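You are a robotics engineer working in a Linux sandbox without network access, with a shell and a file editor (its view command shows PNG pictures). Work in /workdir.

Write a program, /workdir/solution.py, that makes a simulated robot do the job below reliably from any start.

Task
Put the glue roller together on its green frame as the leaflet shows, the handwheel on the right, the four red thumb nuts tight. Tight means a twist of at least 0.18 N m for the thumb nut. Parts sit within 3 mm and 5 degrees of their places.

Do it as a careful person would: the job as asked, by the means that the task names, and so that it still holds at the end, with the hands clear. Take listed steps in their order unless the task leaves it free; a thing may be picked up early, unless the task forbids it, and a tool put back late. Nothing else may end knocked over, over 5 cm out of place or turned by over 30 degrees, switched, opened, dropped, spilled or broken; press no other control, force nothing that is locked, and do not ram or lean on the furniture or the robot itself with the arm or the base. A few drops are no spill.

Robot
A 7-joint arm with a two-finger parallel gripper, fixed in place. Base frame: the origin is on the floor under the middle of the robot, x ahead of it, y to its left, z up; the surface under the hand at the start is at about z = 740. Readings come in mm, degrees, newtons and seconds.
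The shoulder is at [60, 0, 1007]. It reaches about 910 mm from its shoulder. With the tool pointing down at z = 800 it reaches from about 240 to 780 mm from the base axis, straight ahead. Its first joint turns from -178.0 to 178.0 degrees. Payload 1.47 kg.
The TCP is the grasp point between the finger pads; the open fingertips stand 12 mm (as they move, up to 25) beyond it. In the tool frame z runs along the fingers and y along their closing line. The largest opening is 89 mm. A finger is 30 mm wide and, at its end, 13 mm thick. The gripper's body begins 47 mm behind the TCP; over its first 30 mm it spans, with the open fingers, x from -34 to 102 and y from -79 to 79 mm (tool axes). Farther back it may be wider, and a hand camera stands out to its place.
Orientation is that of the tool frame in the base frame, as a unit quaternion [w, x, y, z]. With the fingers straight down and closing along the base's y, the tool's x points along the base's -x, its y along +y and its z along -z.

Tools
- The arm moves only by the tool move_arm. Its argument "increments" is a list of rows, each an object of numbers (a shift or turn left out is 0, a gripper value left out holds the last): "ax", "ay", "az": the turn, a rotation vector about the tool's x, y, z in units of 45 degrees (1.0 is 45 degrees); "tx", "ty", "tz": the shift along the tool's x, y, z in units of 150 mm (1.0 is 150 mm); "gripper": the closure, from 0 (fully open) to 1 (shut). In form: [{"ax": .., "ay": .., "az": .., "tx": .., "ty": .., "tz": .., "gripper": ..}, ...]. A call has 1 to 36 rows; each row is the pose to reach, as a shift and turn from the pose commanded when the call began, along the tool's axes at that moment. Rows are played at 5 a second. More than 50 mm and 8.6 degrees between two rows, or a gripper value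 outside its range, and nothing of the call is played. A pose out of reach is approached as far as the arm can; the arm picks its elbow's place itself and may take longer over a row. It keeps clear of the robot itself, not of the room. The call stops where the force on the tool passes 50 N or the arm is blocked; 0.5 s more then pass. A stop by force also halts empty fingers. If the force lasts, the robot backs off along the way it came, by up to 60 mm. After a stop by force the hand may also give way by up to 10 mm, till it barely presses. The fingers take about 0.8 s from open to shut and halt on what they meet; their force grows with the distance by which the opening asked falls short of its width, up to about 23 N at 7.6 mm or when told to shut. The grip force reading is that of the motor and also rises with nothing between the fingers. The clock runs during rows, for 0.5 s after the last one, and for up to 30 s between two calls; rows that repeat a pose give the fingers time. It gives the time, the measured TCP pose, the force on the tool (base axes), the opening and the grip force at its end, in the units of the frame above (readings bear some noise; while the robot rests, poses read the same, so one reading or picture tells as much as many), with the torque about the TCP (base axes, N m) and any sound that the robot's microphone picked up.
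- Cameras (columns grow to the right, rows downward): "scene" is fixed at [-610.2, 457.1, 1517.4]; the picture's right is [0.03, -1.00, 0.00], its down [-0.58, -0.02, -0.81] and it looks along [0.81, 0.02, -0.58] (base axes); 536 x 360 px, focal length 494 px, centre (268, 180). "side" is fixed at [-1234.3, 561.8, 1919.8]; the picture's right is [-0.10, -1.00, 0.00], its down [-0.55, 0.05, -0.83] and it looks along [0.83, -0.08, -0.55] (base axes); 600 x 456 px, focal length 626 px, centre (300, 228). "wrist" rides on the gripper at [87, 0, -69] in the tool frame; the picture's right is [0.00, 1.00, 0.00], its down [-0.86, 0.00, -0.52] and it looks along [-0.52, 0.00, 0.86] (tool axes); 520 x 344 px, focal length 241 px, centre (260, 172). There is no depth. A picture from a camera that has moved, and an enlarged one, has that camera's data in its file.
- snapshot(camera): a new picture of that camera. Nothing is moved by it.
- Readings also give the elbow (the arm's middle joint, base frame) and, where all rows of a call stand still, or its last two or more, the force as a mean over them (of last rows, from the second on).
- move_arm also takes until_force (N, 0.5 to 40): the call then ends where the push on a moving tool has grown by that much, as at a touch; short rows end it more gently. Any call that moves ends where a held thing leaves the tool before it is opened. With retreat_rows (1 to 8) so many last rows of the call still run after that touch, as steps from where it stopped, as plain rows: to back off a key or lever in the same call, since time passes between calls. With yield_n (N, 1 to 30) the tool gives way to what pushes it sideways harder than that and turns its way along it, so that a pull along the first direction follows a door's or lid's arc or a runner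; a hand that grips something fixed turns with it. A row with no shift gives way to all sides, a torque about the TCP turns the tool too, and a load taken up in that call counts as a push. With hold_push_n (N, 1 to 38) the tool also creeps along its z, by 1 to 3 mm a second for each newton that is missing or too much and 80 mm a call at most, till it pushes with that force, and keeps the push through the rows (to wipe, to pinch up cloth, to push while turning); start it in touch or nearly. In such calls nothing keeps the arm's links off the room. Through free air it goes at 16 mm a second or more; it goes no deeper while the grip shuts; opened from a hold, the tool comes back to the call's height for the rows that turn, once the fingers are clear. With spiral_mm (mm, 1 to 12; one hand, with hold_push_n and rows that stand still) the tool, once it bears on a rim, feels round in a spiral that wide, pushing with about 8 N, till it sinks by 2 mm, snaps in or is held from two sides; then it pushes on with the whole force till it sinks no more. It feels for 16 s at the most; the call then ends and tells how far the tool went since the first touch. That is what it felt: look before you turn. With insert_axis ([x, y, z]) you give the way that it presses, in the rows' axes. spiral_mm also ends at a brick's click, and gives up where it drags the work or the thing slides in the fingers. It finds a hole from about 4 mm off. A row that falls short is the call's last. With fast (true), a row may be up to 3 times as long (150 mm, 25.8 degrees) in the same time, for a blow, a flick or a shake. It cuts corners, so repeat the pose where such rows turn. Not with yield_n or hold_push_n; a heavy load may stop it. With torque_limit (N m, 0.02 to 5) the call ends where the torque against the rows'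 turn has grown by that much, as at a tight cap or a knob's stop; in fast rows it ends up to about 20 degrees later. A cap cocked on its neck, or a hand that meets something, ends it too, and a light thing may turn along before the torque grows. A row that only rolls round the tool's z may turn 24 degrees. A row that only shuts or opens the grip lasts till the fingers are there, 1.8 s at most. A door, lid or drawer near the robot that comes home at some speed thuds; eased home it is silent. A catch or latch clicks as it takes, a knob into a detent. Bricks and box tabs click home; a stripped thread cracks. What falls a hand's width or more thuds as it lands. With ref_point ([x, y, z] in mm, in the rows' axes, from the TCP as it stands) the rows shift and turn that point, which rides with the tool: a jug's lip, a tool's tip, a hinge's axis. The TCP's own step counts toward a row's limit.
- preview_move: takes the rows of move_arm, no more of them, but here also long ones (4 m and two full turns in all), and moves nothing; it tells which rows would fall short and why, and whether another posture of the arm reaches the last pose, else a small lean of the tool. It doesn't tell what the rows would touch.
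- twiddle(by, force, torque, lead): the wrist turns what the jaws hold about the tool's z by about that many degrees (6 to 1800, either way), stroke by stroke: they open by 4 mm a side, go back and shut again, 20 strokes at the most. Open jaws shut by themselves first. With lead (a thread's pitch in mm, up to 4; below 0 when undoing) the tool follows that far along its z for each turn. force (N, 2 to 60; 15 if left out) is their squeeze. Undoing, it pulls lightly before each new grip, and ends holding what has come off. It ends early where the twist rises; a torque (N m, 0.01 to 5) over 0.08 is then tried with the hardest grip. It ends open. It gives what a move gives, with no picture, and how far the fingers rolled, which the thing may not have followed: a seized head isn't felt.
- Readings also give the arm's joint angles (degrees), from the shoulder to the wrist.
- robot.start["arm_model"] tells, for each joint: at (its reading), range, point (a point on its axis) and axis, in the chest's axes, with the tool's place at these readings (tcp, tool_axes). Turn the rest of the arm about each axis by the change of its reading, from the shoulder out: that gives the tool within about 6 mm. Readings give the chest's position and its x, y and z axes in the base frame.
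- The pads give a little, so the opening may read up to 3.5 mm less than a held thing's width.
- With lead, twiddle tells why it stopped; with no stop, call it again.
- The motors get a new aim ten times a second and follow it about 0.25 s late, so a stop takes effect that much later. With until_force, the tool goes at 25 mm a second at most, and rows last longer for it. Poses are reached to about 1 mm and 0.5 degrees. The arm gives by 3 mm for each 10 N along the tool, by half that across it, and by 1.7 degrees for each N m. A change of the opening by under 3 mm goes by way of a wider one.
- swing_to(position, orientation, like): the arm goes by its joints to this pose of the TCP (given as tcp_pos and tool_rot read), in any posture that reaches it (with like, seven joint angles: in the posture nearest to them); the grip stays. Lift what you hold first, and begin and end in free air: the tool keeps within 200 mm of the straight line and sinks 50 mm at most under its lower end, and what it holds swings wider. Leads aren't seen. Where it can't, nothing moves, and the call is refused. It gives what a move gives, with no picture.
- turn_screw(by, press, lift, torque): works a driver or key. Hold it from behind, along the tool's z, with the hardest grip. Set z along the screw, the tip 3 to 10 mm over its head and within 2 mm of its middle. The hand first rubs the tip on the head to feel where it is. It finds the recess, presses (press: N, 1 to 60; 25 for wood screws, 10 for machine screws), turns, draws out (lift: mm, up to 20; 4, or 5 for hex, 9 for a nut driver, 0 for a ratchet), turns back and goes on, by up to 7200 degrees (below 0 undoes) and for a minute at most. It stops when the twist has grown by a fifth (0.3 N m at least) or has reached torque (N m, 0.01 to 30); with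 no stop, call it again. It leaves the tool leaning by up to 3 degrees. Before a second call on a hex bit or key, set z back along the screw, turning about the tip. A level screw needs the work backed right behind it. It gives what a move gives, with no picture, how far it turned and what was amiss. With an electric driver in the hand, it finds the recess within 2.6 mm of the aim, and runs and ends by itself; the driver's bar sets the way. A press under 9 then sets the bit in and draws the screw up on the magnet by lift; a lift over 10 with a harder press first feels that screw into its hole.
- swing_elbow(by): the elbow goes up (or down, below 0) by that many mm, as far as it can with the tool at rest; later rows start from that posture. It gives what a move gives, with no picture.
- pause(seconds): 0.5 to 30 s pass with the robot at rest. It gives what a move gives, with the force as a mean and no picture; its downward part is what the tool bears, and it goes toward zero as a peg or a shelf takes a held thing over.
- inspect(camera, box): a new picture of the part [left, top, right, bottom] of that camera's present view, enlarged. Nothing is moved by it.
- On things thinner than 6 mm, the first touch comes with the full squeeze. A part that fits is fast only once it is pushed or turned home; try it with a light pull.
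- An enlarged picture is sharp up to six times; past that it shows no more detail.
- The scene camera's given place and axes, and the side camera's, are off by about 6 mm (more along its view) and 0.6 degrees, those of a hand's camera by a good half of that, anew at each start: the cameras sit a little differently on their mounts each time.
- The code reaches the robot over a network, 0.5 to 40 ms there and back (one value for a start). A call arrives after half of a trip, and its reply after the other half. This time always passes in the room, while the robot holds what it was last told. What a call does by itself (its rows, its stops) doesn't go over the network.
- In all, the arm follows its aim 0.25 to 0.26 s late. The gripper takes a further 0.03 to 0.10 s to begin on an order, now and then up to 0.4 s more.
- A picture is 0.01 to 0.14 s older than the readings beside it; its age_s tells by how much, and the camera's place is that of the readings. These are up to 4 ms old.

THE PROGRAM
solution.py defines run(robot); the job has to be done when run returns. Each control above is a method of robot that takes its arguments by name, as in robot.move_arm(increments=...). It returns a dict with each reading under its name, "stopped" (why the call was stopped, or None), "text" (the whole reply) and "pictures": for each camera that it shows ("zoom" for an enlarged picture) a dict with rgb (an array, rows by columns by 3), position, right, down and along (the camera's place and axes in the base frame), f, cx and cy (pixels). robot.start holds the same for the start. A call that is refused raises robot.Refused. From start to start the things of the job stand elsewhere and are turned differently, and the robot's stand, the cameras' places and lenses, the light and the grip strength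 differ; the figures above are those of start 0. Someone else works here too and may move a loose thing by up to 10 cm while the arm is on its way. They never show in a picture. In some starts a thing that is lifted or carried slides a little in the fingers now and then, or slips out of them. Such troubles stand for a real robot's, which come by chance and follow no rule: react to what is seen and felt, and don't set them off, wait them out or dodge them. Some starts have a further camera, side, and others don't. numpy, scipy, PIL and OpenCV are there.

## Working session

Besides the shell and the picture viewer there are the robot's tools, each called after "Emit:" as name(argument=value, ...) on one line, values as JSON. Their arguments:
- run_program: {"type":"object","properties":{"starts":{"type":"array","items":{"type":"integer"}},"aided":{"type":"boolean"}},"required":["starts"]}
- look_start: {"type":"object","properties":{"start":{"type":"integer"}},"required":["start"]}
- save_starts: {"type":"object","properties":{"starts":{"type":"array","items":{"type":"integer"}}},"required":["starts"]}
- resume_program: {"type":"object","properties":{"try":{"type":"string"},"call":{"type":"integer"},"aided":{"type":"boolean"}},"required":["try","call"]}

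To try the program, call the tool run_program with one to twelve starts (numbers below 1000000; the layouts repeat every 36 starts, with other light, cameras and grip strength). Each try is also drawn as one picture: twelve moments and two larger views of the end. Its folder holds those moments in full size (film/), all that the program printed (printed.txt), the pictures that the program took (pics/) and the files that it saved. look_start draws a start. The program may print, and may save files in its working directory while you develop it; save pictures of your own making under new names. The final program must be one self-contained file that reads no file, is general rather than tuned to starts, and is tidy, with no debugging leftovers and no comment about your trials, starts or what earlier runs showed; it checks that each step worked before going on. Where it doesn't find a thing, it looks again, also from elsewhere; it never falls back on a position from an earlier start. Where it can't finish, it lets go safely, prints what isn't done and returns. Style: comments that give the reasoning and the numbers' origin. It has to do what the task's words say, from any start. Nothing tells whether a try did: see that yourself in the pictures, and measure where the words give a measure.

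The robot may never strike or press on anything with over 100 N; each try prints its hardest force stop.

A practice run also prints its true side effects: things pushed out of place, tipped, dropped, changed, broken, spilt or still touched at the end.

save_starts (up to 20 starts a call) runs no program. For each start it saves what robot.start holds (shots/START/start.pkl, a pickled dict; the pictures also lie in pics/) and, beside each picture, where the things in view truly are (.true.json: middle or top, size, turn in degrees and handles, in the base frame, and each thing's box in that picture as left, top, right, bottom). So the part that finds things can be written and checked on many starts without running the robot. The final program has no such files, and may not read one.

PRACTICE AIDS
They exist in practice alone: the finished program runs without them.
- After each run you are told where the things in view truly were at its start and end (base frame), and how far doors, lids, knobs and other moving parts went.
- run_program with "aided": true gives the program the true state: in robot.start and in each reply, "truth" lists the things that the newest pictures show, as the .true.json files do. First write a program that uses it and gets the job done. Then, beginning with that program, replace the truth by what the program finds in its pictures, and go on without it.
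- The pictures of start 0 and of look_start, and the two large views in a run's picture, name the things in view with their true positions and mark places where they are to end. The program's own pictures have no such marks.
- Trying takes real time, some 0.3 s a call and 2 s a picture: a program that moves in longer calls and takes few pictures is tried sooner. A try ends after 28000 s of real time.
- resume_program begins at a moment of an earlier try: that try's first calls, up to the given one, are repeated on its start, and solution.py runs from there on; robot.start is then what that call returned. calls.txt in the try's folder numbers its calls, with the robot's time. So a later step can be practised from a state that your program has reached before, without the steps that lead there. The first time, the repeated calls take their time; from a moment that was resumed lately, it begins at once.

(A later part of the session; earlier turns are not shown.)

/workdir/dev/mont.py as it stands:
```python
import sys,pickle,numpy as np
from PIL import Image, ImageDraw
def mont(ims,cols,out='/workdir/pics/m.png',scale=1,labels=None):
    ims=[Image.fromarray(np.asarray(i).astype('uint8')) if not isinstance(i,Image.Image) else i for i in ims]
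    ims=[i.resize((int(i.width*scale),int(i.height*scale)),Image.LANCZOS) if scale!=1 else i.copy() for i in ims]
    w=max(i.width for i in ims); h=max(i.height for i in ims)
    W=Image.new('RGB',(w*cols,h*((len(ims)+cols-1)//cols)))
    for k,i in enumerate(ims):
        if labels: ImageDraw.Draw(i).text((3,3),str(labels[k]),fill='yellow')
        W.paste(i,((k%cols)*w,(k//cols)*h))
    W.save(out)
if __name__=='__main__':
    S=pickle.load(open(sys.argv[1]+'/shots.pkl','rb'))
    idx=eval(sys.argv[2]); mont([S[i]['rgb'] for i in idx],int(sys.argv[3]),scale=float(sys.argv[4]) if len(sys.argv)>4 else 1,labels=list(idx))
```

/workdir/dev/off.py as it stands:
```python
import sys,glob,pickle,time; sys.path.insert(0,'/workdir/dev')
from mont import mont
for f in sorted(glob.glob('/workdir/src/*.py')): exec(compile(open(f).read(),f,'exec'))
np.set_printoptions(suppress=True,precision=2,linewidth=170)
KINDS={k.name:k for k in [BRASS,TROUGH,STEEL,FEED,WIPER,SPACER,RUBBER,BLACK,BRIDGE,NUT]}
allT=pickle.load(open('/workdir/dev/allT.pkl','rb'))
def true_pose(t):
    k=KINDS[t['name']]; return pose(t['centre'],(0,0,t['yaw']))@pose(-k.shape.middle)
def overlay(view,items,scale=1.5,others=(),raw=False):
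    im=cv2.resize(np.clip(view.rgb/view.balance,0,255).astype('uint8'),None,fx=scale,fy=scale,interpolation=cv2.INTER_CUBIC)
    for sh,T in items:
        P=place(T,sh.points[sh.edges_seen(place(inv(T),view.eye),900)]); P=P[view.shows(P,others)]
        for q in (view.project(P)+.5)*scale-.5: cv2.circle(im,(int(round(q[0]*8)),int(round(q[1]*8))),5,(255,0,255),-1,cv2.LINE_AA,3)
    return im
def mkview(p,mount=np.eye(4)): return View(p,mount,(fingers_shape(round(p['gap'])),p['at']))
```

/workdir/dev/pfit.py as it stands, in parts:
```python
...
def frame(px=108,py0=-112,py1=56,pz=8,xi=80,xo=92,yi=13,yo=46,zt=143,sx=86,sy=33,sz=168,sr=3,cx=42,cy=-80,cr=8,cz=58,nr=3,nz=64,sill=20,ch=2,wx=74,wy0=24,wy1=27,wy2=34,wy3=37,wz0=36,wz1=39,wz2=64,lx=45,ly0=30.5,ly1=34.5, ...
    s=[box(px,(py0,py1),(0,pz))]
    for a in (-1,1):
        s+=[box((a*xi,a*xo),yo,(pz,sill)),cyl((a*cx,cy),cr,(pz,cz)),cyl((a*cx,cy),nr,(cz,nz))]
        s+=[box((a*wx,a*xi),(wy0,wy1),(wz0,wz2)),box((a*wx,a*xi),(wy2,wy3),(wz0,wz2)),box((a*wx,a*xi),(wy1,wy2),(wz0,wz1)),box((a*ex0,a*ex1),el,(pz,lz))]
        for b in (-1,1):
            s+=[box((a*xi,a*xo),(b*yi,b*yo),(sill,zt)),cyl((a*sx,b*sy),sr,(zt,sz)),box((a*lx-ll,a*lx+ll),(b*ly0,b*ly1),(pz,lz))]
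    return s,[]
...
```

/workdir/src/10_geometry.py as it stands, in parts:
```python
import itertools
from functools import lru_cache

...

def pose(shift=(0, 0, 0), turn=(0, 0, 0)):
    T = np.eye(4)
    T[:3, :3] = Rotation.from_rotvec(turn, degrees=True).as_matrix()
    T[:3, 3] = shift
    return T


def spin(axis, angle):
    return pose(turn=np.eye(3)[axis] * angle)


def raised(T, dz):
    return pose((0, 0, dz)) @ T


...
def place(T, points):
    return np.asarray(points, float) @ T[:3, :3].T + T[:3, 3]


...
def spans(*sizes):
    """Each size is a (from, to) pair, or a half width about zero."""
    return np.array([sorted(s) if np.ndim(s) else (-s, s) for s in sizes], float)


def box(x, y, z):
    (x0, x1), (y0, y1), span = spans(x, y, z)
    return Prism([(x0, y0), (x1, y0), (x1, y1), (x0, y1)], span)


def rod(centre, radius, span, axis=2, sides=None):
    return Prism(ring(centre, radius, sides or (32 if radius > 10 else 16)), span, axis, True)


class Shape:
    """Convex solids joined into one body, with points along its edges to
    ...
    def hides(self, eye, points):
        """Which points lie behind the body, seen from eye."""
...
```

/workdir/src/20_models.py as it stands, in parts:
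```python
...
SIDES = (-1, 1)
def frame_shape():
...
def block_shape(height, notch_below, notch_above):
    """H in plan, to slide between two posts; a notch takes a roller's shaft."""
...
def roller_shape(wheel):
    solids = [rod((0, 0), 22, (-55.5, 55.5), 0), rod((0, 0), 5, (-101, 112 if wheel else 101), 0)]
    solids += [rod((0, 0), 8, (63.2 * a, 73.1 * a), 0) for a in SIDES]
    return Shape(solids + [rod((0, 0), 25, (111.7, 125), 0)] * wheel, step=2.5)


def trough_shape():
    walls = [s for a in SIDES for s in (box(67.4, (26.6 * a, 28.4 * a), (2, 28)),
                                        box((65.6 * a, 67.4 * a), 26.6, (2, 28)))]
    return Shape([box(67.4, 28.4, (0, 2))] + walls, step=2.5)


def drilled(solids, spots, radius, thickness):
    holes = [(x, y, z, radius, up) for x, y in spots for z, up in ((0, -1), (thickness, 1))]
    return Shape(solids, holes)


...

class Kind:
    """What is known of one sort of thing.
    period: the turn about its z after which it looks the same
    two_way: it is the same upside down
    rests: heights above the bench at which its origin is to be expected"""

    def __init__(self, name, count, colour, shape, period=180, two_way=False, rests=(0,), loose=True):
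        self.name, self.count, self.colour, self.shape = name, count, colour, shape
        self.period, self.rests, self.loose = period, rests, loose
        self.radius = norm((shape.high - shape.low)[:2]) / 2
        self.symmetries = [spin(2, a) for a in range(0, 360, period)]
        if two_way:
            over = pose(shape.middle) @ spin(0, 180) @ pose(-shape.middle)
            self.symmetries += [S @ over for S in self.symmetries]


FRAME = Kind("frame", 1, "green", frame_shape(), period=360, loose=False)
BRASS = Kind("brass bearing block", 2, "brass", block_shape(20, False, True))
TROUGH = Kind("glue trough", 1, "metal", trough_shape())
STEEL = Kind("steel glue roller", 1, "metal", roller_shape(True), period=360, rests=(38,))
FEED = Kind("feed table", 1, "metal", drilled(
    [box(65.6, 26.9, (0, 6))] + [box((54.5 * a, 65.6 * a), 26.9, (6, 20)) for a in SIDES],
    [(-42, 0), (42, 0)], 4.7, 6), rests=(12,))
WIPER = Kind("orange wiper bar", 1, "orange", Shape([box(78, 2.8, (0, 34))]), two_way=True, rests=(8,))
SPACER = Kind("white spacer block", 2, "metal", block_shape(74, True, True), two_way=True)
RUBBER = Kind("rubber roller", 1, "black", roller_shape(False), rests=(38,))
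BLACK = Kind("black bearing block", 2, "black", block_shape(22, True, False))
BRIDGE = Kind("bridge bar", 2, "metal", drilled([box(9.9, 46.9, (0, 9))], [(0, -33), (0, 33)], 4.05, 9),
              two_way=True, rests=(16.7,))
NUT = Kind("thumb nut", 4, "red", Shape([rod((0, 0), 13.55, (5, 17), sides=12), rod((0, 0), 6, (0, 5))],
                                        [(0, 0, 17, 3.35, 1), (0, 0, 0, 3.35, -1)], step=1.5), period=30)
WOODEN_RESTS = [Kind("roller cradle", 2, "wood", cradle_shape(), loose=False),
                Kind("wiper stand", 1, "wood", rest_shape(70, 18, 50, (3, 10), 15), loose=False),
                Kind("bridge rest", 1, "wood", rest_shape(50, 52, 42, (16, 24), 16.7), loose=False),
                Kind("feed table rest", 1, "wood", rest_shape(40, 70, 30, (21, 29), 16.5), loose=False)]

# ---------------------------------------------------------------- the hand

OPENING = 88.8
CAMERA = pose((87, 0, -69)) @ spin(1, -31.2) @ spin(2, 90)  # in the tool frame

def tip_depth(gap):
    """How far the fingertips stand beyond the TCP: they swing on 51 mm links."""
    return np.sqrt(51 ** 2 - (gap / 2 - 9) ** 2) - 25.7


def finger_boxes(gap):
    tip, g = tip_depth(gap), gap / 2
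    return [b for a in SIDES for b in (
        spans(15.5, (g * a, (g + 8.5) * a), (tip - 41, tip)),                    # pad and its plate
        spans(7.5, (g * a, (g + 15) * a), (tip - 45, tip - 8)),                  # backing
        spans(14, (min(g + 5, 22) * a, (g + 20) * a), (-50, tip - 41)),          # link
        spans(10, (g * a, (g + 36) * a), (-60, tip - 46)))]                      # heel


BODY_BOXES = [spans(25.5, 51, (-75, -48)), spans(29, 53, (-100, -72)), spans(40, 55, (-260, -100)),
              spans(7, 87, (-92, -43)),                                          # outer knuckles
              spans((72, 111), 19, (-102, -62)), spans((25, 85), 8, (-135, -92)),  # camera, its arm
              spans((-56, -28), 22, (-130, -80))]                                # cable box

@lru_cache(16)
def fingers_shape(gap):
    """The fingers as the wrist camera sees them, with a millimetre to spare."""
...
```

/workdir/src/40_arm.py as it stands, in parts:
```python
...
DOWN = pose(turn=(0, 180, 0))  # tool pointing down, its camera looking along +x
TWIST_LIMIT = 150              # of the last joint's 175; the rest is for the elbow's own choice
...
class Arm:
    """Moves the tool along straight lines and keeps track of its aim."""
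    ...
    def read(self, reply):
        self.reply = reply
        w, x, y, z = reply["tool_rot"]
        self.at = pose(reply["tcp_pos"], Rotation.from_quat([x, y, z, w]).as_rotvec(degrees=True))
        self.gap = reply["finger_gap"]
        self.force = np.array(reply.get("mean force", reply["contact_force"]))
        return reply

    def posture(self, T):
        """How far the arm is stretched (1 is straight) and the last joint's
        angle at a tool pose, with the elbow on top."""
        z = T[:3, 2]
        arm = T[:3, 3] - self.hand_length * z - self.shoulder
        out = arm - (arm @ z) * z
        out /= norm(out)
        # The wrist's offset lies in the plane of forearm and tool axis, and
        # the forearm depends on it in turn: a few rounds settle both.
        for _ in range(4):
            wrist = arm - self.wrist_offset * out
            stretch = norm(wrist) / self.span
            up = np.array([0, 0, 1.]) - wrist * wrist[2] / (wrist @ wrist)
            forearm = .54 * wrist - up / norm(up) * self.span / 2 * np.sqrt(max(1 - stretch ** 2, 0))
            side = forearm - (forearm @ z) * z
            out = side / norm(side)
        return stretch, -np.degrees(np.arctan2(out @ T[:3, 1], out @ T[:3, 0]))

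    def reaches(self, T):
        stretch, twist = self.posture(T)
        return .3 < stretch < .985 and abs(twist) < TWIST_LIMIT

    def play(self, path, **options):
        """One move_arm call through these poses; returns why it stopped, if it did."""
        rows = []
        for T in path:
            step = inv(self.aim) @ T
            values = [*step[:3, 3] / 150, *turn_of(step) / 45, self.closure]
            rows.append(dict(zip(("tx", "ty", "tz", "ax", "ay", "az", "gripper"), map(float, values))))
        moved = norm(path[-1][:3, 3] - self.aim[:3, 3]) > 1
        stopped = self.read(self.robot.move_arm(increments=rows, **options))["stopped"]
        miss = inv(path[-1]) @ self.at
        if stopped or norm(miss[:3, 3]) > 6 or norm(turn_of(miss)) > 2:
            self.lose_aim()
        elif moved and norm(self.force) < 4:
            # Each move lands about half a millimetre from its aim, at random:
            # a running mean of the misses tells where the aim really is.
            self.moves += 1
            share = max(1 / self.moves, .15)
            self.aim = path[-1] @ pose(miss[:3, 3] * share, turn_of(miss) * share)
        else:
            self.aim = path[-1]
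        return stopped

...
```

Emit:
run_program(starts=[0], aided=true)

```text
start 0: the program ran to its end; ended at 41 s after 12 calls; force stops 0; side effects: none; picture: runs/009_start0/film.png
truly, at the start (base frame, mm): steel glue roller middle [29.0, 507.0, 778.0], turned -45.0 degrees; rubber roller middle [82.0, 577.0, 778.0], turned -45.0 degrees; glue trough middle [189.0, 584.0, 754.0], turned -51.0 degrees; feed table middle [654.0, 66.0, 755.0], turned -40.0 degrees; orange wiper bar middle [361.0, 460.0, 765.0], turned -45.0 degrees; brass bearing block middle [397.0, 254.0, 750.0], turned -127.0 degrees; white spacer block middle [477.0, 148.0, 777.0], turned 28.0 degrees; black bearing block middle [611.0, 305.0, 751.0], turned 149.0 degrees; bridge bar middle [583.0, 208.0, 761.0], turned -45.0 degrees; brass bearing block middle [540.0, 363.0, 750.0], turned -11.0 degrees; white spacer block middle [342.0, 190.0, 777.0], turned -61.0 degrees; black bearing block middle [301.0, 462.0, 751.0], turned 77.0 degrees; bridge bar middle [619.0, 173.0, 761.0], turned -45.0 degrees; thumb nut middle [475.0, 306.0, 748.0], turned 75.0 degrees; thumb nut middle [416.0, 167.0, 748.0], turned -60.0 degrees; thumb nut middle [471.0, 395.0, 748.0], turned -159.0 degrees
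truly, at the end (base frame, mm): steel glue roller middle [29.0, 507.0, 778.0], turned -45.0 degrees; rubber roller middle [82.0, 577.0, 778.0], turned -45.0 degrees; glue trough middle [189.0, 584.0, 754.0], turned -51.0 degrees; feed table middle [654.0, 66.0, 755.0], turned -40.0 degrees; orange wiper bar middle [361.0, 460.0, 765.0], turned -45.0 degrees; brass bearing block middle [397.0, 254.0, 750.0], turned -127.0 degrees; white spacer block middle [477.0, 148.0, 777.0], turned 28.0 degrees; black bearing block middle [611.0, 305.0, 751.0], turned 149.0 degrees; bridge bar middle [583.0, 208.0, 761.0], turned -45.0 degrees; brass bearing block middle [540.0, 363.0, 750.0], turned -11.0 degrees; white spacer block middle [342.0, 190.0, 777.0], turned -61.0 degrees; bridge bar middle [619.0, 173.0, 761.0], turned -45.0 degrees; thumb nut middle [416.0, 167.0, 748.0], turned -60.0 degrees; thumb nut middle [471.0, 395.0, 748.0], turned -159.0 degrees; thumb nut middle [491.0, 218.0, 748.0], turned 108.0 degrees
reach (np.float64(0.8529383470144732), np.float64(81.25114519764865))
stopped in row 32: the force on the tool changed by as much as was asked; the commanded pose now lies on the row's line, as far along as the tool got [199.83 209.8  260.7 ] [-1.7 -0.9 -0.2]
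time: 14.9
tcp_pos: [565.8, 382.2, 1000.7]
tool_rot: [0.001, 0.924, -0.382, 0.0]
contact_force: [-1.7, -0.9, -0.2]
wrist_torque: [0.04, -0.02, 0.03]
finger_gap: 88.8
gripper_force: 0.0
joint angles: [43.5, 34.7, -10.4, 63.7, 5.9, 82.2, 79.0]
elbow: [218.4, 138.5, 1221.1]
joints allow a turn about th
still [199.97 210.09 260.  ] [-0.95 -0.49  0.41]
back10 [199.69 199.62 260.  ] [0.1  0.09 0.3 ]
reach (np.float64(0.8082785280637869), np.float64(-48.6862330742211))
stopped in row 31: the force on the tool changed by as much as was asked; the commanded pose now lies on the row's line, as far along as the tool got [640.85 -60.38 259.6 ] [-0.5  0.8  0.6]
time: 36.6
tcp_pos: [686.6, -120.7, 999.6]
tool_rot: [0.001, 0.925, 0.38, 0.002]
contact_force: [-0.5, 0.8, 0.6]
wrist_torque: [-0.05, -0.07, -0.01]
finger_gap: 88.8
gripper_force: 0.0
joint angles: [0.8, 36.2, -19.4, 62.8, 11.4, 82.5, -61.2]
elbow: [273.4, -12.8, 1213.3]
joints allow a turn about t
still [640.85 -60.38 259.6 ] [-1.42  0.59  0.19]
back10 [630.53 -60.52 258.9 ] [ 0.02 -0.04 -0.18]
```

```bash
cd /workdir
python - <<'E'
import re
p='src/20_models.py'; s=open(p).read()
a=s.index('class Kind:'); b=s.index('WOODEN_RESTS')
s=s[:a]+'''class Kind:
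    """What is known of one sort of thing.
    handles: pairs of faces to grip, each as (turn, width, half length, heights);
        the fingers close along the thing's y after that turn
    period: the turn about its z after which it looks the same
    two_way: it is the same upside down
    rests: heights above the bench at which its origin is to be expected
    balance: the x of its centre of mass"""

    def __init__(self, name, count, colour, shape, handles=(), period=180, two_way=False, rests=(0,), balance=0):
        self.name, self.count, self.colour, self.shape, self.handles = name, count, colour, shape, handles
        self.period, self.rests = period, rests
        self.centre = np.array([balance, 0, shape.middle[2]])
        self.radius = norm((shape.high - shape.low)[:2]) / 2
        self.symmetries = [spin(2, a) for a in range(0, 360, period)]
        if two_way:
            over = pose(shape.middle) @ spin(0, 180) @ pose(-shape.middle)
            self.symmetries += [S @ over for S in self.symmetries]


def block_kind(name, colour, height, notch_below, notch_above):
    heights = (2 * notch_below, height - 2 * notch_above)
    return Kind(name, 2, colour, block_shape(height, notch_below, notch_above),
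                [((0, 0, 90), 19.6, 16.9, heights), ((0, 0, 0), 33.8, 9.8, (0, height))],
                two_way=notch_below and notch_above)


BARREL = [((0, 0, 0), 44, 55.5, (0, 0))]
FRAME = Kind("frame", 1, "green", frame_shape(), period=360)
BRASS = block_kind("brass bearing block", "brass", 20, False, True)
SPACER = block_kind("white spacer block", "metal", 74, True, True)
BLACK = block_kind("black bearing block", "black", 22, True, False)
TROUGH = Kind("glue trough", 1, "metal", trough_shape(), [((0, 0, 0), 56.8, 67.4, (0, 28))])
STEEL = Kind("steel glue roller", 1, "metal", roller_shape(True), BARREL, period=360, rests=(38,), balance=12)
RUBBER = Kind("rubber roller", 1, "black", roller_shape(False), BARREL, rests=(38,))
FEED = Kind("feed table", 1, "metal", drilled(
    [box(65.6, 26.9, (0, 6))] + [box((54.5 * a, 65.6 * a), 26.9, (6, 20)) for a in SIDES],
    [(-42, 0), (42, 0)], 4.7, 6), [((0, 0, 0), 53.8, 65.6, (0, 6))], rests=(12,))
WIPER = Kind("orange wiper bar", 1, "orange", Shape([box(78, 2.8, (0, 34))]),
             [((0, 0, 0), 5.6, 78, (0, 34))], two_way=True, rests=(8,))
BRIDGE = Kind("bridge bar", 2, "metal", drilled([box(9.9, 46.9, (0, 9))], [(0, -33), (0, 33)], 4.05, 9),
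              [((0, 0, 90), 19.8, 46.9, (0, 9))], two_way=True, rests=(16.7,))
NUT = Kind("thumb nut", 4, "red",
           Shape([rod((0, 0), 13.55, (5, 17), sides=12), rod((0, 0), 6, (0, 5))],
                 [(0, 0, 17, 3.35, 1), (0, 0, 0, 3.35, -1)], step=1.5),
           [((0, 0, a), 26.2, 3.5, (5, 17)) for a in range(15, 180, 30)], period=30)
PARTS = [BRASS, TROUGH, STEEL, FEED, WIPER, SPACER, RUBBER, BLACK, BRIDGE, NUT]
'''+s[b:].replace(', loose=False','')
s=s.replace('''def finger_boxes(gap):
    tip, g = tip_depth(gap), gap / 2
    return [b for a in SIDES for b in (
        spans(15.5, (g * a, (g + 8.5) * a), (tip - 41, tip)),                    # pad and its plate
        spans(7.5, (g * a, (g + 15) * a), (tip - 45, tip - 8)),                  # backing
        spans(14, (min(g + 5, 22) * a, (g + 20) * a), (-50, tip - 41)),          # link
        spans(10, (g * a, (g + 36) * a), (-60, tip - 46)))]                      # heel
''','''def finger_boxes(gap, play=0):
    """The room that the fingers take as they open from gap by play a side."""
    tip, inner, outer = max(tip_depth(gap), tip_depth(gap + 2 * play)), gap / 2, gap / 2 + play
    return [b for a in SIDES for b in (
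        spans(15.5, (inner * a, (outer + 8.5) * a), (tip - 41, tip)),            # pad and its plate
        spans(7.5, (inner * a, (outer + 15) * a), (tip - 45, tip - 8)),          # backing
        spans(14, (min(inner + 5, 22) * a, (outer + 20) * a), (-50, tip - 41)),  # link
        spans(10, (inner * a, (outer + 36) * a), (-60, tip - 46)))]              # heel
''')
s=s.replace('''@lru_cache(16)
def fingers_shape''','''@lru_cache(None)
def hand_boxes(gap, play=0):
    return np.array(finger_boxes(gap, play) + BODY_BOXES)


@lru_cache(16)
def fingers_shape''')
open(p,'w').write(s)
E
cat > src/50_world.py <<'E'
# ---------------------------------------------------------------- room to move

UP = np.array([0, 0, 1.])
CRUISE = 200  # height of the lowest point on the way across: 30 over the studs


class Thing:
    def __init__(self, kind, T):
        self.kind, self.T, self.home = kind, T, False

    @property
    def body(self):
        return self.kind.shape, self.T

    @property
    def middle(self):
        return place(self.T, self.kind.shape.middle)

    @property
    def skin(self):
        return place(self.T, self.kind.shape.skin)


def crossing(boxes, points, way):
    """How far along `way` the boxes can be shifted and still hold one of the
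    points; 0 if they meet none from where they are on."""
    way = np.where(np.abs(way) < 1e-6, 1e-6, way)
    low, high = np.sort(boxes / way[:, None], axis=2).transpose(2, 0, 1)
    q = (points / way)[:, None]
    enter, leave = (q - high).max(2), (q - low).min(2)
    return leave[enter < leave].max(initial=0)


class Space:
    """Obstacles: points on things, the bench top, and walls (normal, offset)."""

    def __init__(self, points, level, walls):
        self.points, self.level, self.walls = points, level, walls

    def near(self, spot, radius=260):
        return Space(self.points[norm(self.points[:, :2] - spot[:2], axis=1) < radius], self.level, self.walls)

    def _local(self, boxes, T, margin):
        corners = place(T, boxes[:, [0, 1, 2], list(itertools.product((0, 1), repeat=3))].reshape(-1, 3))
        low, high = corners.min(0) - margin, corners.max(0) + margin
        inside = (self.points > low).all(1) & (self.points[:, :2] < high[:2]).all(1)
        walled = any((corners @ normal).max() > offset - 2 * margin for normal, offset in self.walls)
        return place(inv(T), self.points[inside]), self.level + 1 - corners[:, 2].min(), walled

    def lift_needed(self, boxes, T, margin):
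        """How far the boxes, posed at T, must be raised to be free there and above."""
        points, sunk, walled = self._local(boxes, T, margin)
        return np.inf if walled else max(sunk, crossing(boxes + [-margin, margin], points, T[2, :3]))

    def free(self, boxes, T, margin):
        return self.lift_needed(boxes, T, margin) <= 0


class World:
    """Where everything is believed to be."""

    def __init__(self, frame):
        self.frame, self.level = frame, frame.T[2, 3]
        self.things = []
        self.clutter = np.zeros((0, 3))  # points on whatever else stands on the bench
        self.walls = []
        self.top = None                  # the bench top's x and y ranges, in the frame's axes

    def bodies(self, *but):
        return [t.body for t in [self.frame] + self.things if t not in but]

    def loose(self, *but):
        return [t for t in self.things if t.kind.handles and not t.home and t not in but]

    def space(self, *but):
        points = [t.skin for t in [self.frame] + self.things if t not in but]
        return Space(np.vstack(points + [self.clutter]), self.level, self.walls)

    def over(self, kind, T, *but):
        """Loose things that reach over a thing lying at T, or into its place."""
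        back, found = inv(T), []
        for other in self.loose(*but):
            if norm((other.middle - T[:3, 3])[:2]) < kind.radius + other.kind.radius + 40:
                points = place(back, other.skin - 2 * UP)  # less 2 mm for what merely touches
                if kind.shape.hides(place(back, T[:3, 3] - 1e4 * UP), points).sum() > 2:
                    found.append(other)
        return found


# ---------------------------------------------------------------- grips

class Grip:
    """The tool's pose in a thing's axes, the width held, and what speaks against it."""

    def __init__(self, T, width, cost):
        self.T, self.width, self.cost = T, width, cost


@lru_cache(None)
def grips(kind):
    """All ways to lay the pads on the kind's handles. A good one has much of
    the pad on the face, with the thing's weight hanging right under it."""
    found = []
    for turn, width, half, (low, high) in kind.handles:
        face = np.array([(u, 0, z) for u in np.linspace(-half, half, 2 * int(half) + 1)
                         for z in np.linspace(low, high, int(high - low) + 1)])
        face, tip = place(pose(turn=turn), face), tip_depth(width)
        for flip, tilt in itertools.product((0, 180), range(0, 360, 10)):
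            R = pose(turn=turn) @ spin(2, flip) @ spin(1, tilt) @ DOWN
            local, centre = place(inv(R), face), place(inv(R), kind.centre)
            x, z = local[:, 0], local[:, 2]
            shifts = [s for s in range(-70, 71, 5 if half < 20 else 7) if x.min() - 9 < centre[0] + s < x.max() + 9]
            for shift, bite in itertools.product(shifts, (4.5, 7, 10, 14, 19, 26)):
                under = np.abs(x - centre[0] - shift) <= 15
                depth = z[under].min() + bite
                touch = under & (z <= depth - .5)
                if touch.sum() < 12 or depth > z[under].max() + 15:
                    continue
                area = touch.sum() * (bite if low == high else 1)
                lever = np.hypot(abs(x[touch].mean() - centre[0]), abs(shift) / 2)
                cost = 60 / np.sqrt(area) + 12 / bite + lever / (4 + np.hypot(x[touch].std(), z[touch].std()))
                found.append(Grip(R @ pose((centre[0] + shift, 0, depth - tip)), width, cost))
    return found, np.array([g.T for g in found]), np.array([g.cost for g in found])


def lean_costs(tools):
    """Upright suits the arm best; past 62 degrees the wrist would meet the bench."""
    lean = np.degrees(np.arccos(np.clip(-tools[:, 2, 2], -1, 1)))
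    return np.where(lean > 62, np.inf, lean / 15)


class Plan:
    """Take a thing by this grip with the fingers `play` wider a side, and
    bring it to the goal, letting go of it `fall` above."""

    def __init__(self, grip, play, goal, fall):
        self.grip, self.play, self.goal, self.fall = grip, play, goal, fall


RELEASE_PLAY = 3.5  # the pads give by up to 1.75 a side; as much again frees the thing
LIFT_OFF = 85       # straight up by this much clears a standing spacer


def plan_move(arm, thing, goals, space, fall=0):
    """The best grip that has room at the thing and at one of the goals, or None."""
    kind = thing.kind
    options, tools, costs = grips(kind)
    costs = costs + lean_costs(thing.T @ tools)
    costs = np.array([costs + lean_costs(goal @ tools) for goal in goals])
    here, there = space.near(thing.T[:3, 3]), [space.near(goal[:3, 3]) for goal in goals]

    @lru_cache(None)
    def room_to_take(i):
        grip, T = options[i], thing.T @ options[i].T
        if arm.reaches(T) and arm.reaches(raised(T, LIFT_OFF)):
            own = place(inv(grip.T), kind.shape.skin)
            sideways = abs(T[2, 1]) * 30  # fingers that close at a slant are still lifted straight up
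            for play, margin, cost in ((2, 1, 9), (3.5, 2, 3), (5, 3.5, 1), (8, 6, 0))[::-1]:
                if not here.free(hand_boxes(grip.width, 2), T, 1):
                    break
                if here.free(hand_boxes(grip.width, play + sideways // 4), T, margin) and not crossing(
                        hand_boxes(grip.width + 2 * play) + [-1, 1], own, -UP):
                    return play, cost
        return None, np.inf

    best, least = None, np.inf
    for k in np.argsort(costs, axis=None):
        g, i = divmod(k, len(options))
        if costs[g, i] >= least:
            break
        grip, T = options[i], goals[g] @ options[i].T
        if not (arm.reaches(T) and arm.reaches(raised(T, LIFT_OFF))):
            continue
        play, cost = room_to_take(i)
        if costs[g, i] + cost < least:
            short = there[g].lift_needed(hand_boxes(grip.width, RELEASE_PLAY), T, 1.5)
            cost += costs[g, i] + short / 3 + (short > 0)
            if short <= fall and cost < least:
                best, least = Plan(grip, play, goals[g], short), cost
    return best


# ---------------------------------------------------------------- the leaflet's steps

class Step:
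    """One part and its seat in the frame's axes.
    entry: the height of the part's origin at which it first meets a guide
    fall: how far it may slide down its guide by itself, where the hand can't follow"""

    def __init__(self, kind, seat, entry, fall=0):
        self.kind, self.seat, self.entry, self.fall = kind, np.array(seat, float), entry, fall


def both_sides(kind, z, entry, fall=0):
    return [Step(kind, (85 * a, 0, z), entry, fall) for a in SIDES]


STEPS = (both_sides(BRASS, 29, 144, 42) + [Step(TROUGH, (0, 0, 12), 17)]
         + [Step(STEEL, (0, 0, 48.5), 54)]
         + [Step(FEED, (0, -80, 60), 66), Step(WIPER, (0, 28.5, 41), 144, 12)]
         + both_sides(SPACER, 49, 144) + [Step(RUBBER, (0, 0, 122.5), 128)]
         + both_sides(BLACK, 123, 144, 4) + both_sides(BRIDGE, 145, 169)
         + [Step(NUT, (85 * a, 33 * b, 154), 169, 15) for a, b in ((-1, -1), (-1, 1), (1, -1), (1, 1))])
E
cat >> dev/off.py <<'E'
def true_world(truth,F):
    W=World(Thing(FRAME,F))
    for t in truth:
        if t['name'] in KINDS: W.things.append(Thing(KINDS[t['name']],true_pose(t)))
    for k,p in zip([0,0,1,2,3],[(-280,-80),(-280,5),(0,120),(360,100),(400,-45)]): W.things.append(Thing(WOODEN_RESTS[k],F@pose((*p,0))))
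    W.clutter=place(F,[(x,158+z*.305,z) for x in range(-575,-140,5) for z in range(0,295,5)])
    W.walls=[(F[:3,1],F[:3,1]@F[:3,3]+295),(F[:3,0],F[:3,0]@F[:3,3]+726)]
    W.top=np.array([[-620,640],[-160,270.]])
    return W
def frame_of(truth):
    w=[t for t in truth if t['name']=='orange wiper bar'][0]
    return pose([*w['centre'][:2],740],(0,0,w['yaw']))@pose((0,-120,0))
E
cat > /tmp/p.py <<'E'
exec(open('/workdir/dev/off.py').read())
class R: pass
t=time.time()
for k in PARTS: print(k.name,len(grips(k)[0]),end='; ')
print(time.time()-t)
for s in eval(sys.argv[1]):
    r=R(); r.start=pickle.load(open(f'shots/{s}/start.pkl','rb')); arm=Arm(r)
    F=frame_of(allT[s]); W=true_world(allT[s],F); out=[]; t0=time.time()
    for st in STEPS:
        c=[t for t in W.loose() if t.kind is st.kind]
        if not c: out.append('none'); continue
        th=c[0]; G=F@pose(st.seat); t=time.time()
        p=plan_move(arm,th,[G@S for S in (st.kind.symmetries if st.kind is not NUT else st.kind.symmetries[::3])],W.space(th),st.fall)
        ov=W.over(th.kind,th.T,th)
        if p:
            T=inv(F)@p.goal@p.grip.T; tip=place(T,(0,0,tip_depth(p.grip.width)))-st.seat
            out.append(f"{st.kind.name[:5]} tip{tip.round().astype(int).tolist()} x{T[:2,0].round().astype(int).tolist()} l{np.degrees(np.arccos(-T[2,2])):.0f} p{p.play} f{p.fall:.0f}".replace(', ',',')+(' OVER' if ov else ''))
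        else: out.append(st.kind.name[:5]+f' FAIL {time.time()-t:.0f}s'+(' OVER' if ov else ''))
        th.T=G; th.home=True
    print(s,f'{time.time()-t0:.0f}s',' | '.join(out if len(sys.argv)>2 else [o for o in out if 'FAIL' in o or 'OVER' in o or ' p2 ' in o]))
E
python /tmp/p.py "[0,16]" v
```

```text
brass bearing block 8048; glue trough 7096; steel glue roller 3620; feed table 6124; orange wiper bar 7544; white spacer block 13760; rubber roller 3620; black bearing block 8272; bridge bar 4924; thumb nut 14352; 3.750800609588623
0 96s brass tip[0,0,11] x[0,1] l0 p5 f33 | brass tip[0,0,8] x[0,1] l0 p8 f36 | glue  tip[-21,0,9] x[-1,0] l0 p8 f0 | steel tip[26,0,-7] x[1,0] l0 p8 f0 | feed  tip[0,0,-4] x[-1,0] l0 p8 f0 | orang tip[21,0,24] x[1,0] l0 p8 f4 | white tip[0,0,46] x[0,1] l0 p8 f0 | white tip[0,0,46] x[0,1] l0 p8 f0 | rubbe tip[0,0,-14] x[1,0] l0 p8 f0 | black tip[0,0,15] x[0,1] l0 p8 f0 | black tip[0,-5,21] x[0,1] l30 p2 f0 | bridg tip[0,7,5] x[0,1] l10 p8 f0 | bridg tip[0,0,4] x[0,1] l0 p5 f0 | thumb tip[0,0,3] x[1,1] l0 p8 f0 | thumb tip[0,0,3] x[1,1] l0 p8 f0 | thumb tip[0,0,3] x[1,1] l0 p8 f0 | none
16 99s brass tip[0,0,14] x[0,-1] l0 p2 f31 | brass tip[0,0,8] x[0,1] l0 p5 f36 | glue  FAIL 23s | steel tip[-18,0,-2] x[-1,0] l20 p8 f0 | feed  tip[-53,0,12] x[1,0] l40 p8 f0 | orang tip[21,0,24] x[1,0] l0 p8 f4 | white tip[0,0,46] x[0,1] l0 p8 f0 | white tip[0,-10,54] x[0,1] l30 p8 f0 | rubbe tip[3,0,-13] x[1,0] l20 p8 f0 | black tip[0,0,15] x[0,-1] l0 p8 f0 | black tip[0,0,15] x[0,1] l0 p8 f0 | bridg tip[0,0,4] x[0,-1] l0 p5 f0 | bridg tip[0,0,4] x[0,-1] l0 p5 f0 | thumb tip[0,0,3] x[1,1] l0 p8 f0 | thumb tip[0,0,3] x[1,1] l0 p8 f0 | thumb tip[-4,-4,3] x[-1,-1] l0 p8 f0 | none
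```

```bash
cd /workdir; python - <<'E'
p='src/40_arm.py'; s=open(p).read()
a=s.index('    def posture('); b=s.index('    def play(')
s=s[:a]+'''    def posture(self, T):
        """How far the arm is stretched (1 is straight) and the last joint's
        angle at a tool pose, or at each of many, with the elbow on top."""
        def dot(a, b):
            return (a * b).sum(-1, keepdims=True)

        def across(v, axis):
            v = v - dot(v, axis) * axis / dot(axis, axis)
            return v / np.sqrt(dot(v, v) + 1e-12)

        x, y, z, tcp = np.moveaxis(T[..., :3, :], -1, 0)
        arm = tcp - self.hand_length * z - self.shoulder
        out = across(arm, z)
        # The wrist's offset lies in the plane of forearm and tool axis, and
        # the forearm depends on it in turn: a few rounds settle both.
        for _ in range(4):
            wrist = arm - self.wrist_offset * out
            stretch = np.sqrt(dot(wrist, wrist)) / self.span
            out = across(.54 * wrist - across(UP, wrist) * self.span / 2 * np.sqrt(np.maximum(1 - stretch ** 2, 0)), z)
        return stretch[..., 0], -np.degrees(np.arctan2(dot(out, y), dot(out, x)))[..., 0]

    def reaches(self, T):
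        stretch, twist = self.posture(T)
        return (.3 < stretch) & (stretch < .985) & (np.abs(twist) < TWIST_LIMIT)

'''+s[b:]
open(p,'w').write(s)
p='src/10_geometry.py'; s=open(p).read()
s=s.replace("def pose(shift","UP = np.array([0, 0, 1.])\n\n\ndef pose(shift",1)
open(p,'w').write(s)
p='src/50_world.py'; s=open(p).read()
s=s.replace("UP = np.array([0, 0, 1.])\n","")
a=s.index('def lean_costs'); b=s.index('class Plan')
s=s[:a]+'''def posture_costs(arm, tools):
    """Upright suits the arm best; past 62 degrees the wrist would meet the bench."""
    lean = np.degrees(np.arccos(np.clip(-tools[:, 2, 2], -1, 1)))
    fine = lean < 62
    fine[fine] = arm.reaches(tools[fine]) & arm.reaches(raised(tools[fine], LIFT_OFF))
    return np.where(fine, lean / 15, np.inf)


'''+s[b:]
a=s.index('def plan_move'); b=s.index('# ---------------------------------------------------------------- the leaflet')
s=s[:a]+'''def plan_move(arm, thing, goals, space, fall=0, axial=False):
    """The best grip that has room at the thing and at one of the goals, or
    None. An axial grip has the tool's z on the thing's."""
    kind = thing.kind
    options, tools, costs = grips(kind)
    costs = costs + posture_costs(arm, thing.T @ tools)
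    if axial:
        costs[(tools[:, 2, 2] > -.999) | (norm(tools[:, :2, 3], axis=1) > .1)] = np.inf
    costs = np.array([costs + posture_costs(arm, goal @ tools) for goal in goals])
    here, there = space.near(thing.T[:3, 3]), [space.near(goal[:3, 3]) for goal in goals]

    @lru_cache(None)
    def room_to_take(i):
        grip, T = options[i], thing.T @ options[i].T
        slant = int(abs(T[2, 1]) * 8)  # fingers that close at a slant still rise straight up
        own = place(inv(grip.T), kind.shape.skin)
        room = None, np.inf
        for play, margin, cost in ((2, 1, 9), (3.5, 2, 3), (5, 3.5, 1), (8, 6, 0)):
            if not here.free(hand_boxes(grip.width, play + slant), T, margin) or crossing(
                    hand_boxes(grip.width + 2 * play) + [-1, 1], own, -UP):
                break
            room = play + slant, cost
        return room

    best, least = None, np.inf
    for k in np.argsort(costs, axis=None):
        g, i = divmod(k, len(options))
        if costs[g, i] >= least:
            break
        play, cost = room_to_take(i)
        if costs[g, i] + cost < least:
            grip = options[i]
            short = there[g].lift_needed(hand_boxes(grip.width, RELEASE_PLAY), goals[g] @ grip.T, 1.5)
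            cost += costs[g, i] + (short > 0) + short / 10
            if short <= fall and cost < least:
                best, least = Plan(grip, play, goals[g], short), cost
    return best


'''+s[b:]
s=s.replace("169, 15) for a, b","169) for a, b")
open(p,'w').write(s)
E
sed -i 's/W.space(th),st.fall)/W.space(th),st.fall,st.kind is NUT)/' /tmp/p.py; python -m cProfile -s tottime /tmp/p.py "[0,16]" v | head -24
```

```text
brass bearing block 8048; glue trough 7096; steel glue roller 3620; feed table 6124; orange wiper bar 7544; white spacer block 13760; rubber roller 3620; black bearing block 8272; bridge bar 4924; thumb nut 14352; 8.095343351364136
0 87s brass tip[0,0,11] x[0,1] l0 p5 f33 | brass tip[0,0,4] x[0,1] l0 p8 f40 | glue  tip[-21,0,9] x[-1,0] l0 p8 f0 | steel tip[26,0,-7] x[1,0] l0 p8 f0 | feed  tip[0,0,-4] x[-1,0] l0 p8 f0 | orang tip[1,0,23] x[-1,0] l10 p8 f7 | white tip[0,0,46] x[0,1] l0 p8 f0 | white tip[0,0,46] x[0,1] l0 p8 f0 | rubbe tip[0,0,-14] x[-1,0] l0 p8 f0 | black tip[0,0,15] x[0,1] l0 p8 f0 | black tip[0,-5,21] x[0,1] l30 p2 f0 | bridg tip[0,7,5] x[0,1] l10 p8 f0 | bridg tip[0,0,4] x[0,1] l0 p5 f0 | thumb tip[0,0,3] x[0,1] l0 p8 f0 | thumb tip[0,0,3] x[-1,0] l0 p8 f0 | thumb tip[0,0,3] x[1,-1] l0 p8 f0 | none
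16 75s brass tip[0,-14,16] x[0,-1] l10 p3.5 f35 | brass tip[0,0,4] x[0,-1] l0 p5 f40 | glue  FAIL 17s | steel tip[-18,0,-2] x[-1,0] l20 p8 f0 | feed  tip[-53,0,12] x[1,0] l40 p8 f0 | orang tip[1,0,23] x[-1,0] l10 p8 f7 | white tip[0,0,46] x[0,-1] l0 p8 f0 | white tip[0,-10,54] x[0,1] l30 p8 f0 | rubbe tip[-3,0,-13] x[-1,0] l20 p8 f0 | black tip[0,0,15] x[0,-1] l0 p8 f0 | black tip[0,0,15] x[0,1] l0 p8 f0 | bridg tip[0,0,4] x[0,-1] l0 p5 f0 | bridg tip[0,0,4] x[0,-1] l0 p5 f0 | thumb tip[0,0,3] x[-1,1] l0 p8 f0 | thumb tip[0,0,3] x[0,-1] l0 p8 f0 | thumb tip[0,0,3] x[-1,1] l0 p5 f0 | none
         7747117 function calls (7731365 primitive calls) in 171.219 seconds

   Ordered by: internal time

   ncalls  tottime  percall  cumtime  percall filename:lineno(function)
   979499  113.432    0.000  113.432    0.000 {method 'reduce' of 'numpy.ufunc' objects}
    24190   30.635    0.001  129.257    0.005 50_world.py:23(crossing)
    18576   11.820    0.001   28.507    0.002 50_world.py:42(_local)
       10    2.433    0.243    8.095    0.809 50_world.py:98(grips)
    51323    1.733    0.000    1.768    0.000 10_geometry.py:40(place)
   154720    1.320    0.000    2.193    0.000 _methods.py:150(_var)
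    31784    1.044    0.000    1.976    0.000 _linalg.py:557(inv)
    81555    0.801    0.000    1.055    0.000 10_geometry.py:21(pose)
    10553    0.564    0.000  141.436    0.013 50_world.py:156(room_to_take)
       32    0.376    0.012  161.786    5.056 50_world.py:145(plan_move)
   232080    0.362    0.000    0.405    0.000 _methods.py:75(_count_reduce_items)
   154720    0.340    0.000    2.598    0.000 _methods.py:220(_std)
    18576    0.319    0.000  141.585    0.008 50_world.py:49(lift_needed)
    54845    0.290    0.000    0.448    0.000 50_world.py:46(<genexpr>)
   206870    0.235    0.000   50.944    0.000 {method 'max' of 'numpy.ndarray' objects}
    77360    0.216    0.000    0.556    0.000 _methods.py:117(_mean)
```

```bash
cd /workdir; python - <<'E'
p='src/50_world.py'; s=open(p).read()
a=s.index('def crossing'); b=s.index('class World')
s=s[:a]+'''def crossing(boxes, points, way):
    """How far along `way` the boxes can be shifted and still hold one of the
    points; 0 if they meet none from where they are on."""
    way = np.where(np.abs(way) < 1e-4, 1e-4, way)
    q = np.ascontiguousarray((points / way).T, np.float32)
    ends = np.sort(boxes / way[:, None], axis=2).astype(np.float32)
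    enter = reduce(np.maximum, [q[k] - ends[:, k, 1:] for k in range(3)])
    leave = reduce(np.minimum, [q[k] - ends[:, k, :1] for k in range(3)])
    return leave[enter < leave].max(initial=0)


class Space:
    """Obstacles: points on things, the bench top, and walls (normal, offset)."""
    CORNERS = np.array(list(itertools.product((0, 1), repeat=3)))

    def __init__(self, points, level, walls):
        self.points, self.level, self.walls = np.asfortranarray(points), level, walls

    def near(self, spot, radius=300):
        return Space(self.points[norm(self.points[:, :2] - spot[:2], axis=1) < radius], self.level, self.walls)

    def lift_needed(self, boxes, T, margin):
        """How far the boxes, posed at T, must be raised to be free there and above."""
        corners = place(T, boxes[:, [0, 1, 2], self.CORNERS].reshape(-1, 3))
        if any((corners @ normal).max() > offset - 2 * margin for normal, offset in self.walls):
            return np.inf
        low, high = corners.min(0), corners.max(0)
        x, y, z = self.points.T
        reach = 2 * margin
        under = (x > low[0] - reach) & (x < high[0] + reach) & (y > low[1] - reach) & (y < high[1] + reach)
        points = (self.points[under & (z > low[2] - reach)] - T[:3, 3]) @ T[:3, :3]
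        return max(self.level + 1 - low[2], crossing(boxes + [-margin, margin], points, T[2, :3]))

    def free(self, boxes, T, margin):
        return self.lift_needed(boxes, T, margin) <= 0


'''+s[b:]
s=s.replace('''        own = place(inv(grip.T), kind.shape.skin)
        room''','''        room''').replace("[-1, 1], own, -UP)","[-1, 1], place(inv(grip.T), kind.shape.skin), -UP)")
s=s.replace("(short > 0) + short / 10","(short > 0) + short / 4")
open(p,'w').write(s)
p='src/10_geometry.py'; s=open(p).read()
s=s.replace("import lru_cache","import lru_cache, reduce")
open(p,'w').write(s)
E
(python /tmp/p.py "range(0,18)" > /tmp/o1 & python /tmp/p.py "range(18,36)" >/tmp/o2; wait); cat /tmp/o1 /tmp/o2 | grep -v "^brass b"
```

```text
0 8s black tip[0,-5,21] x[0,1] l30 p2 f0
1 8s 
2 9s black FAIL 3s | thumb FAIL 0s | thumb FAIL 0s
3 7s 
4 9s 
5 7s 
6 7s feed  tip[-14,0,-13] x[1,0] l0 p3.5 f0 OVER
7 9s brass FAIL 2s | glue  FAIL 1s
8 6s feed  tip[14,0,-4] x[1,0] l0 p8 f0 OVER | thumb FAIL 0s
9 6s 
10 5s 
11 5s glue  FAIL 1s | thumb FAIL 0s | thumb FAIL 0s
12 5s brass FAIL 0s
13 7s 
14 7s 
15 6s feed  FAIL 0s | thumb FAIL 0s | thumb FAIL 0s
16 6s brass tip[0,0,14] x[0,-1] l0 p2 f31 | glue  FAIL 1s
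17 5s 
18 5s 
19 5s 
20 9s black tip[0,16,14] x[0,1] l40 p2 f0
21 8s glue  FAIL 2s
22 9s white FAIL 3s | thumb FAIL 0s
23 7s 
24 7s glue  FAIL 1s
25 9s glue  FAIL 2s | thumb FAIL 0s
26 7s glue  FAIL 2s | thumb FAIL 0s
27 8s thumb FAIL 0s
28 5s thumb FAIL 0s
29 5s brass FAIL 1s | thumb FAIL 0s
30 7s black FAIL 3s
31 5s brass FAIL 1s | thumb FAIL 0s
32 6s feed  tip[35,0,-8] x[-1,0] l0 p8 f0 OVER | thumb FAIL 0s
33 7s brass tip[0,0,8] x[0,1] l0 p2 f36 | glue  FAIL 1s | thumb FAIL 0s
34 7s black tip[0,-20,15] x[0,1] l0 p2 f0
35 6s brass tip[0,0,14] x[0,1] l0 p2 f31 | glue  FAIL 1s | thumb FAIL 0s | thumb FAIL 0s
```

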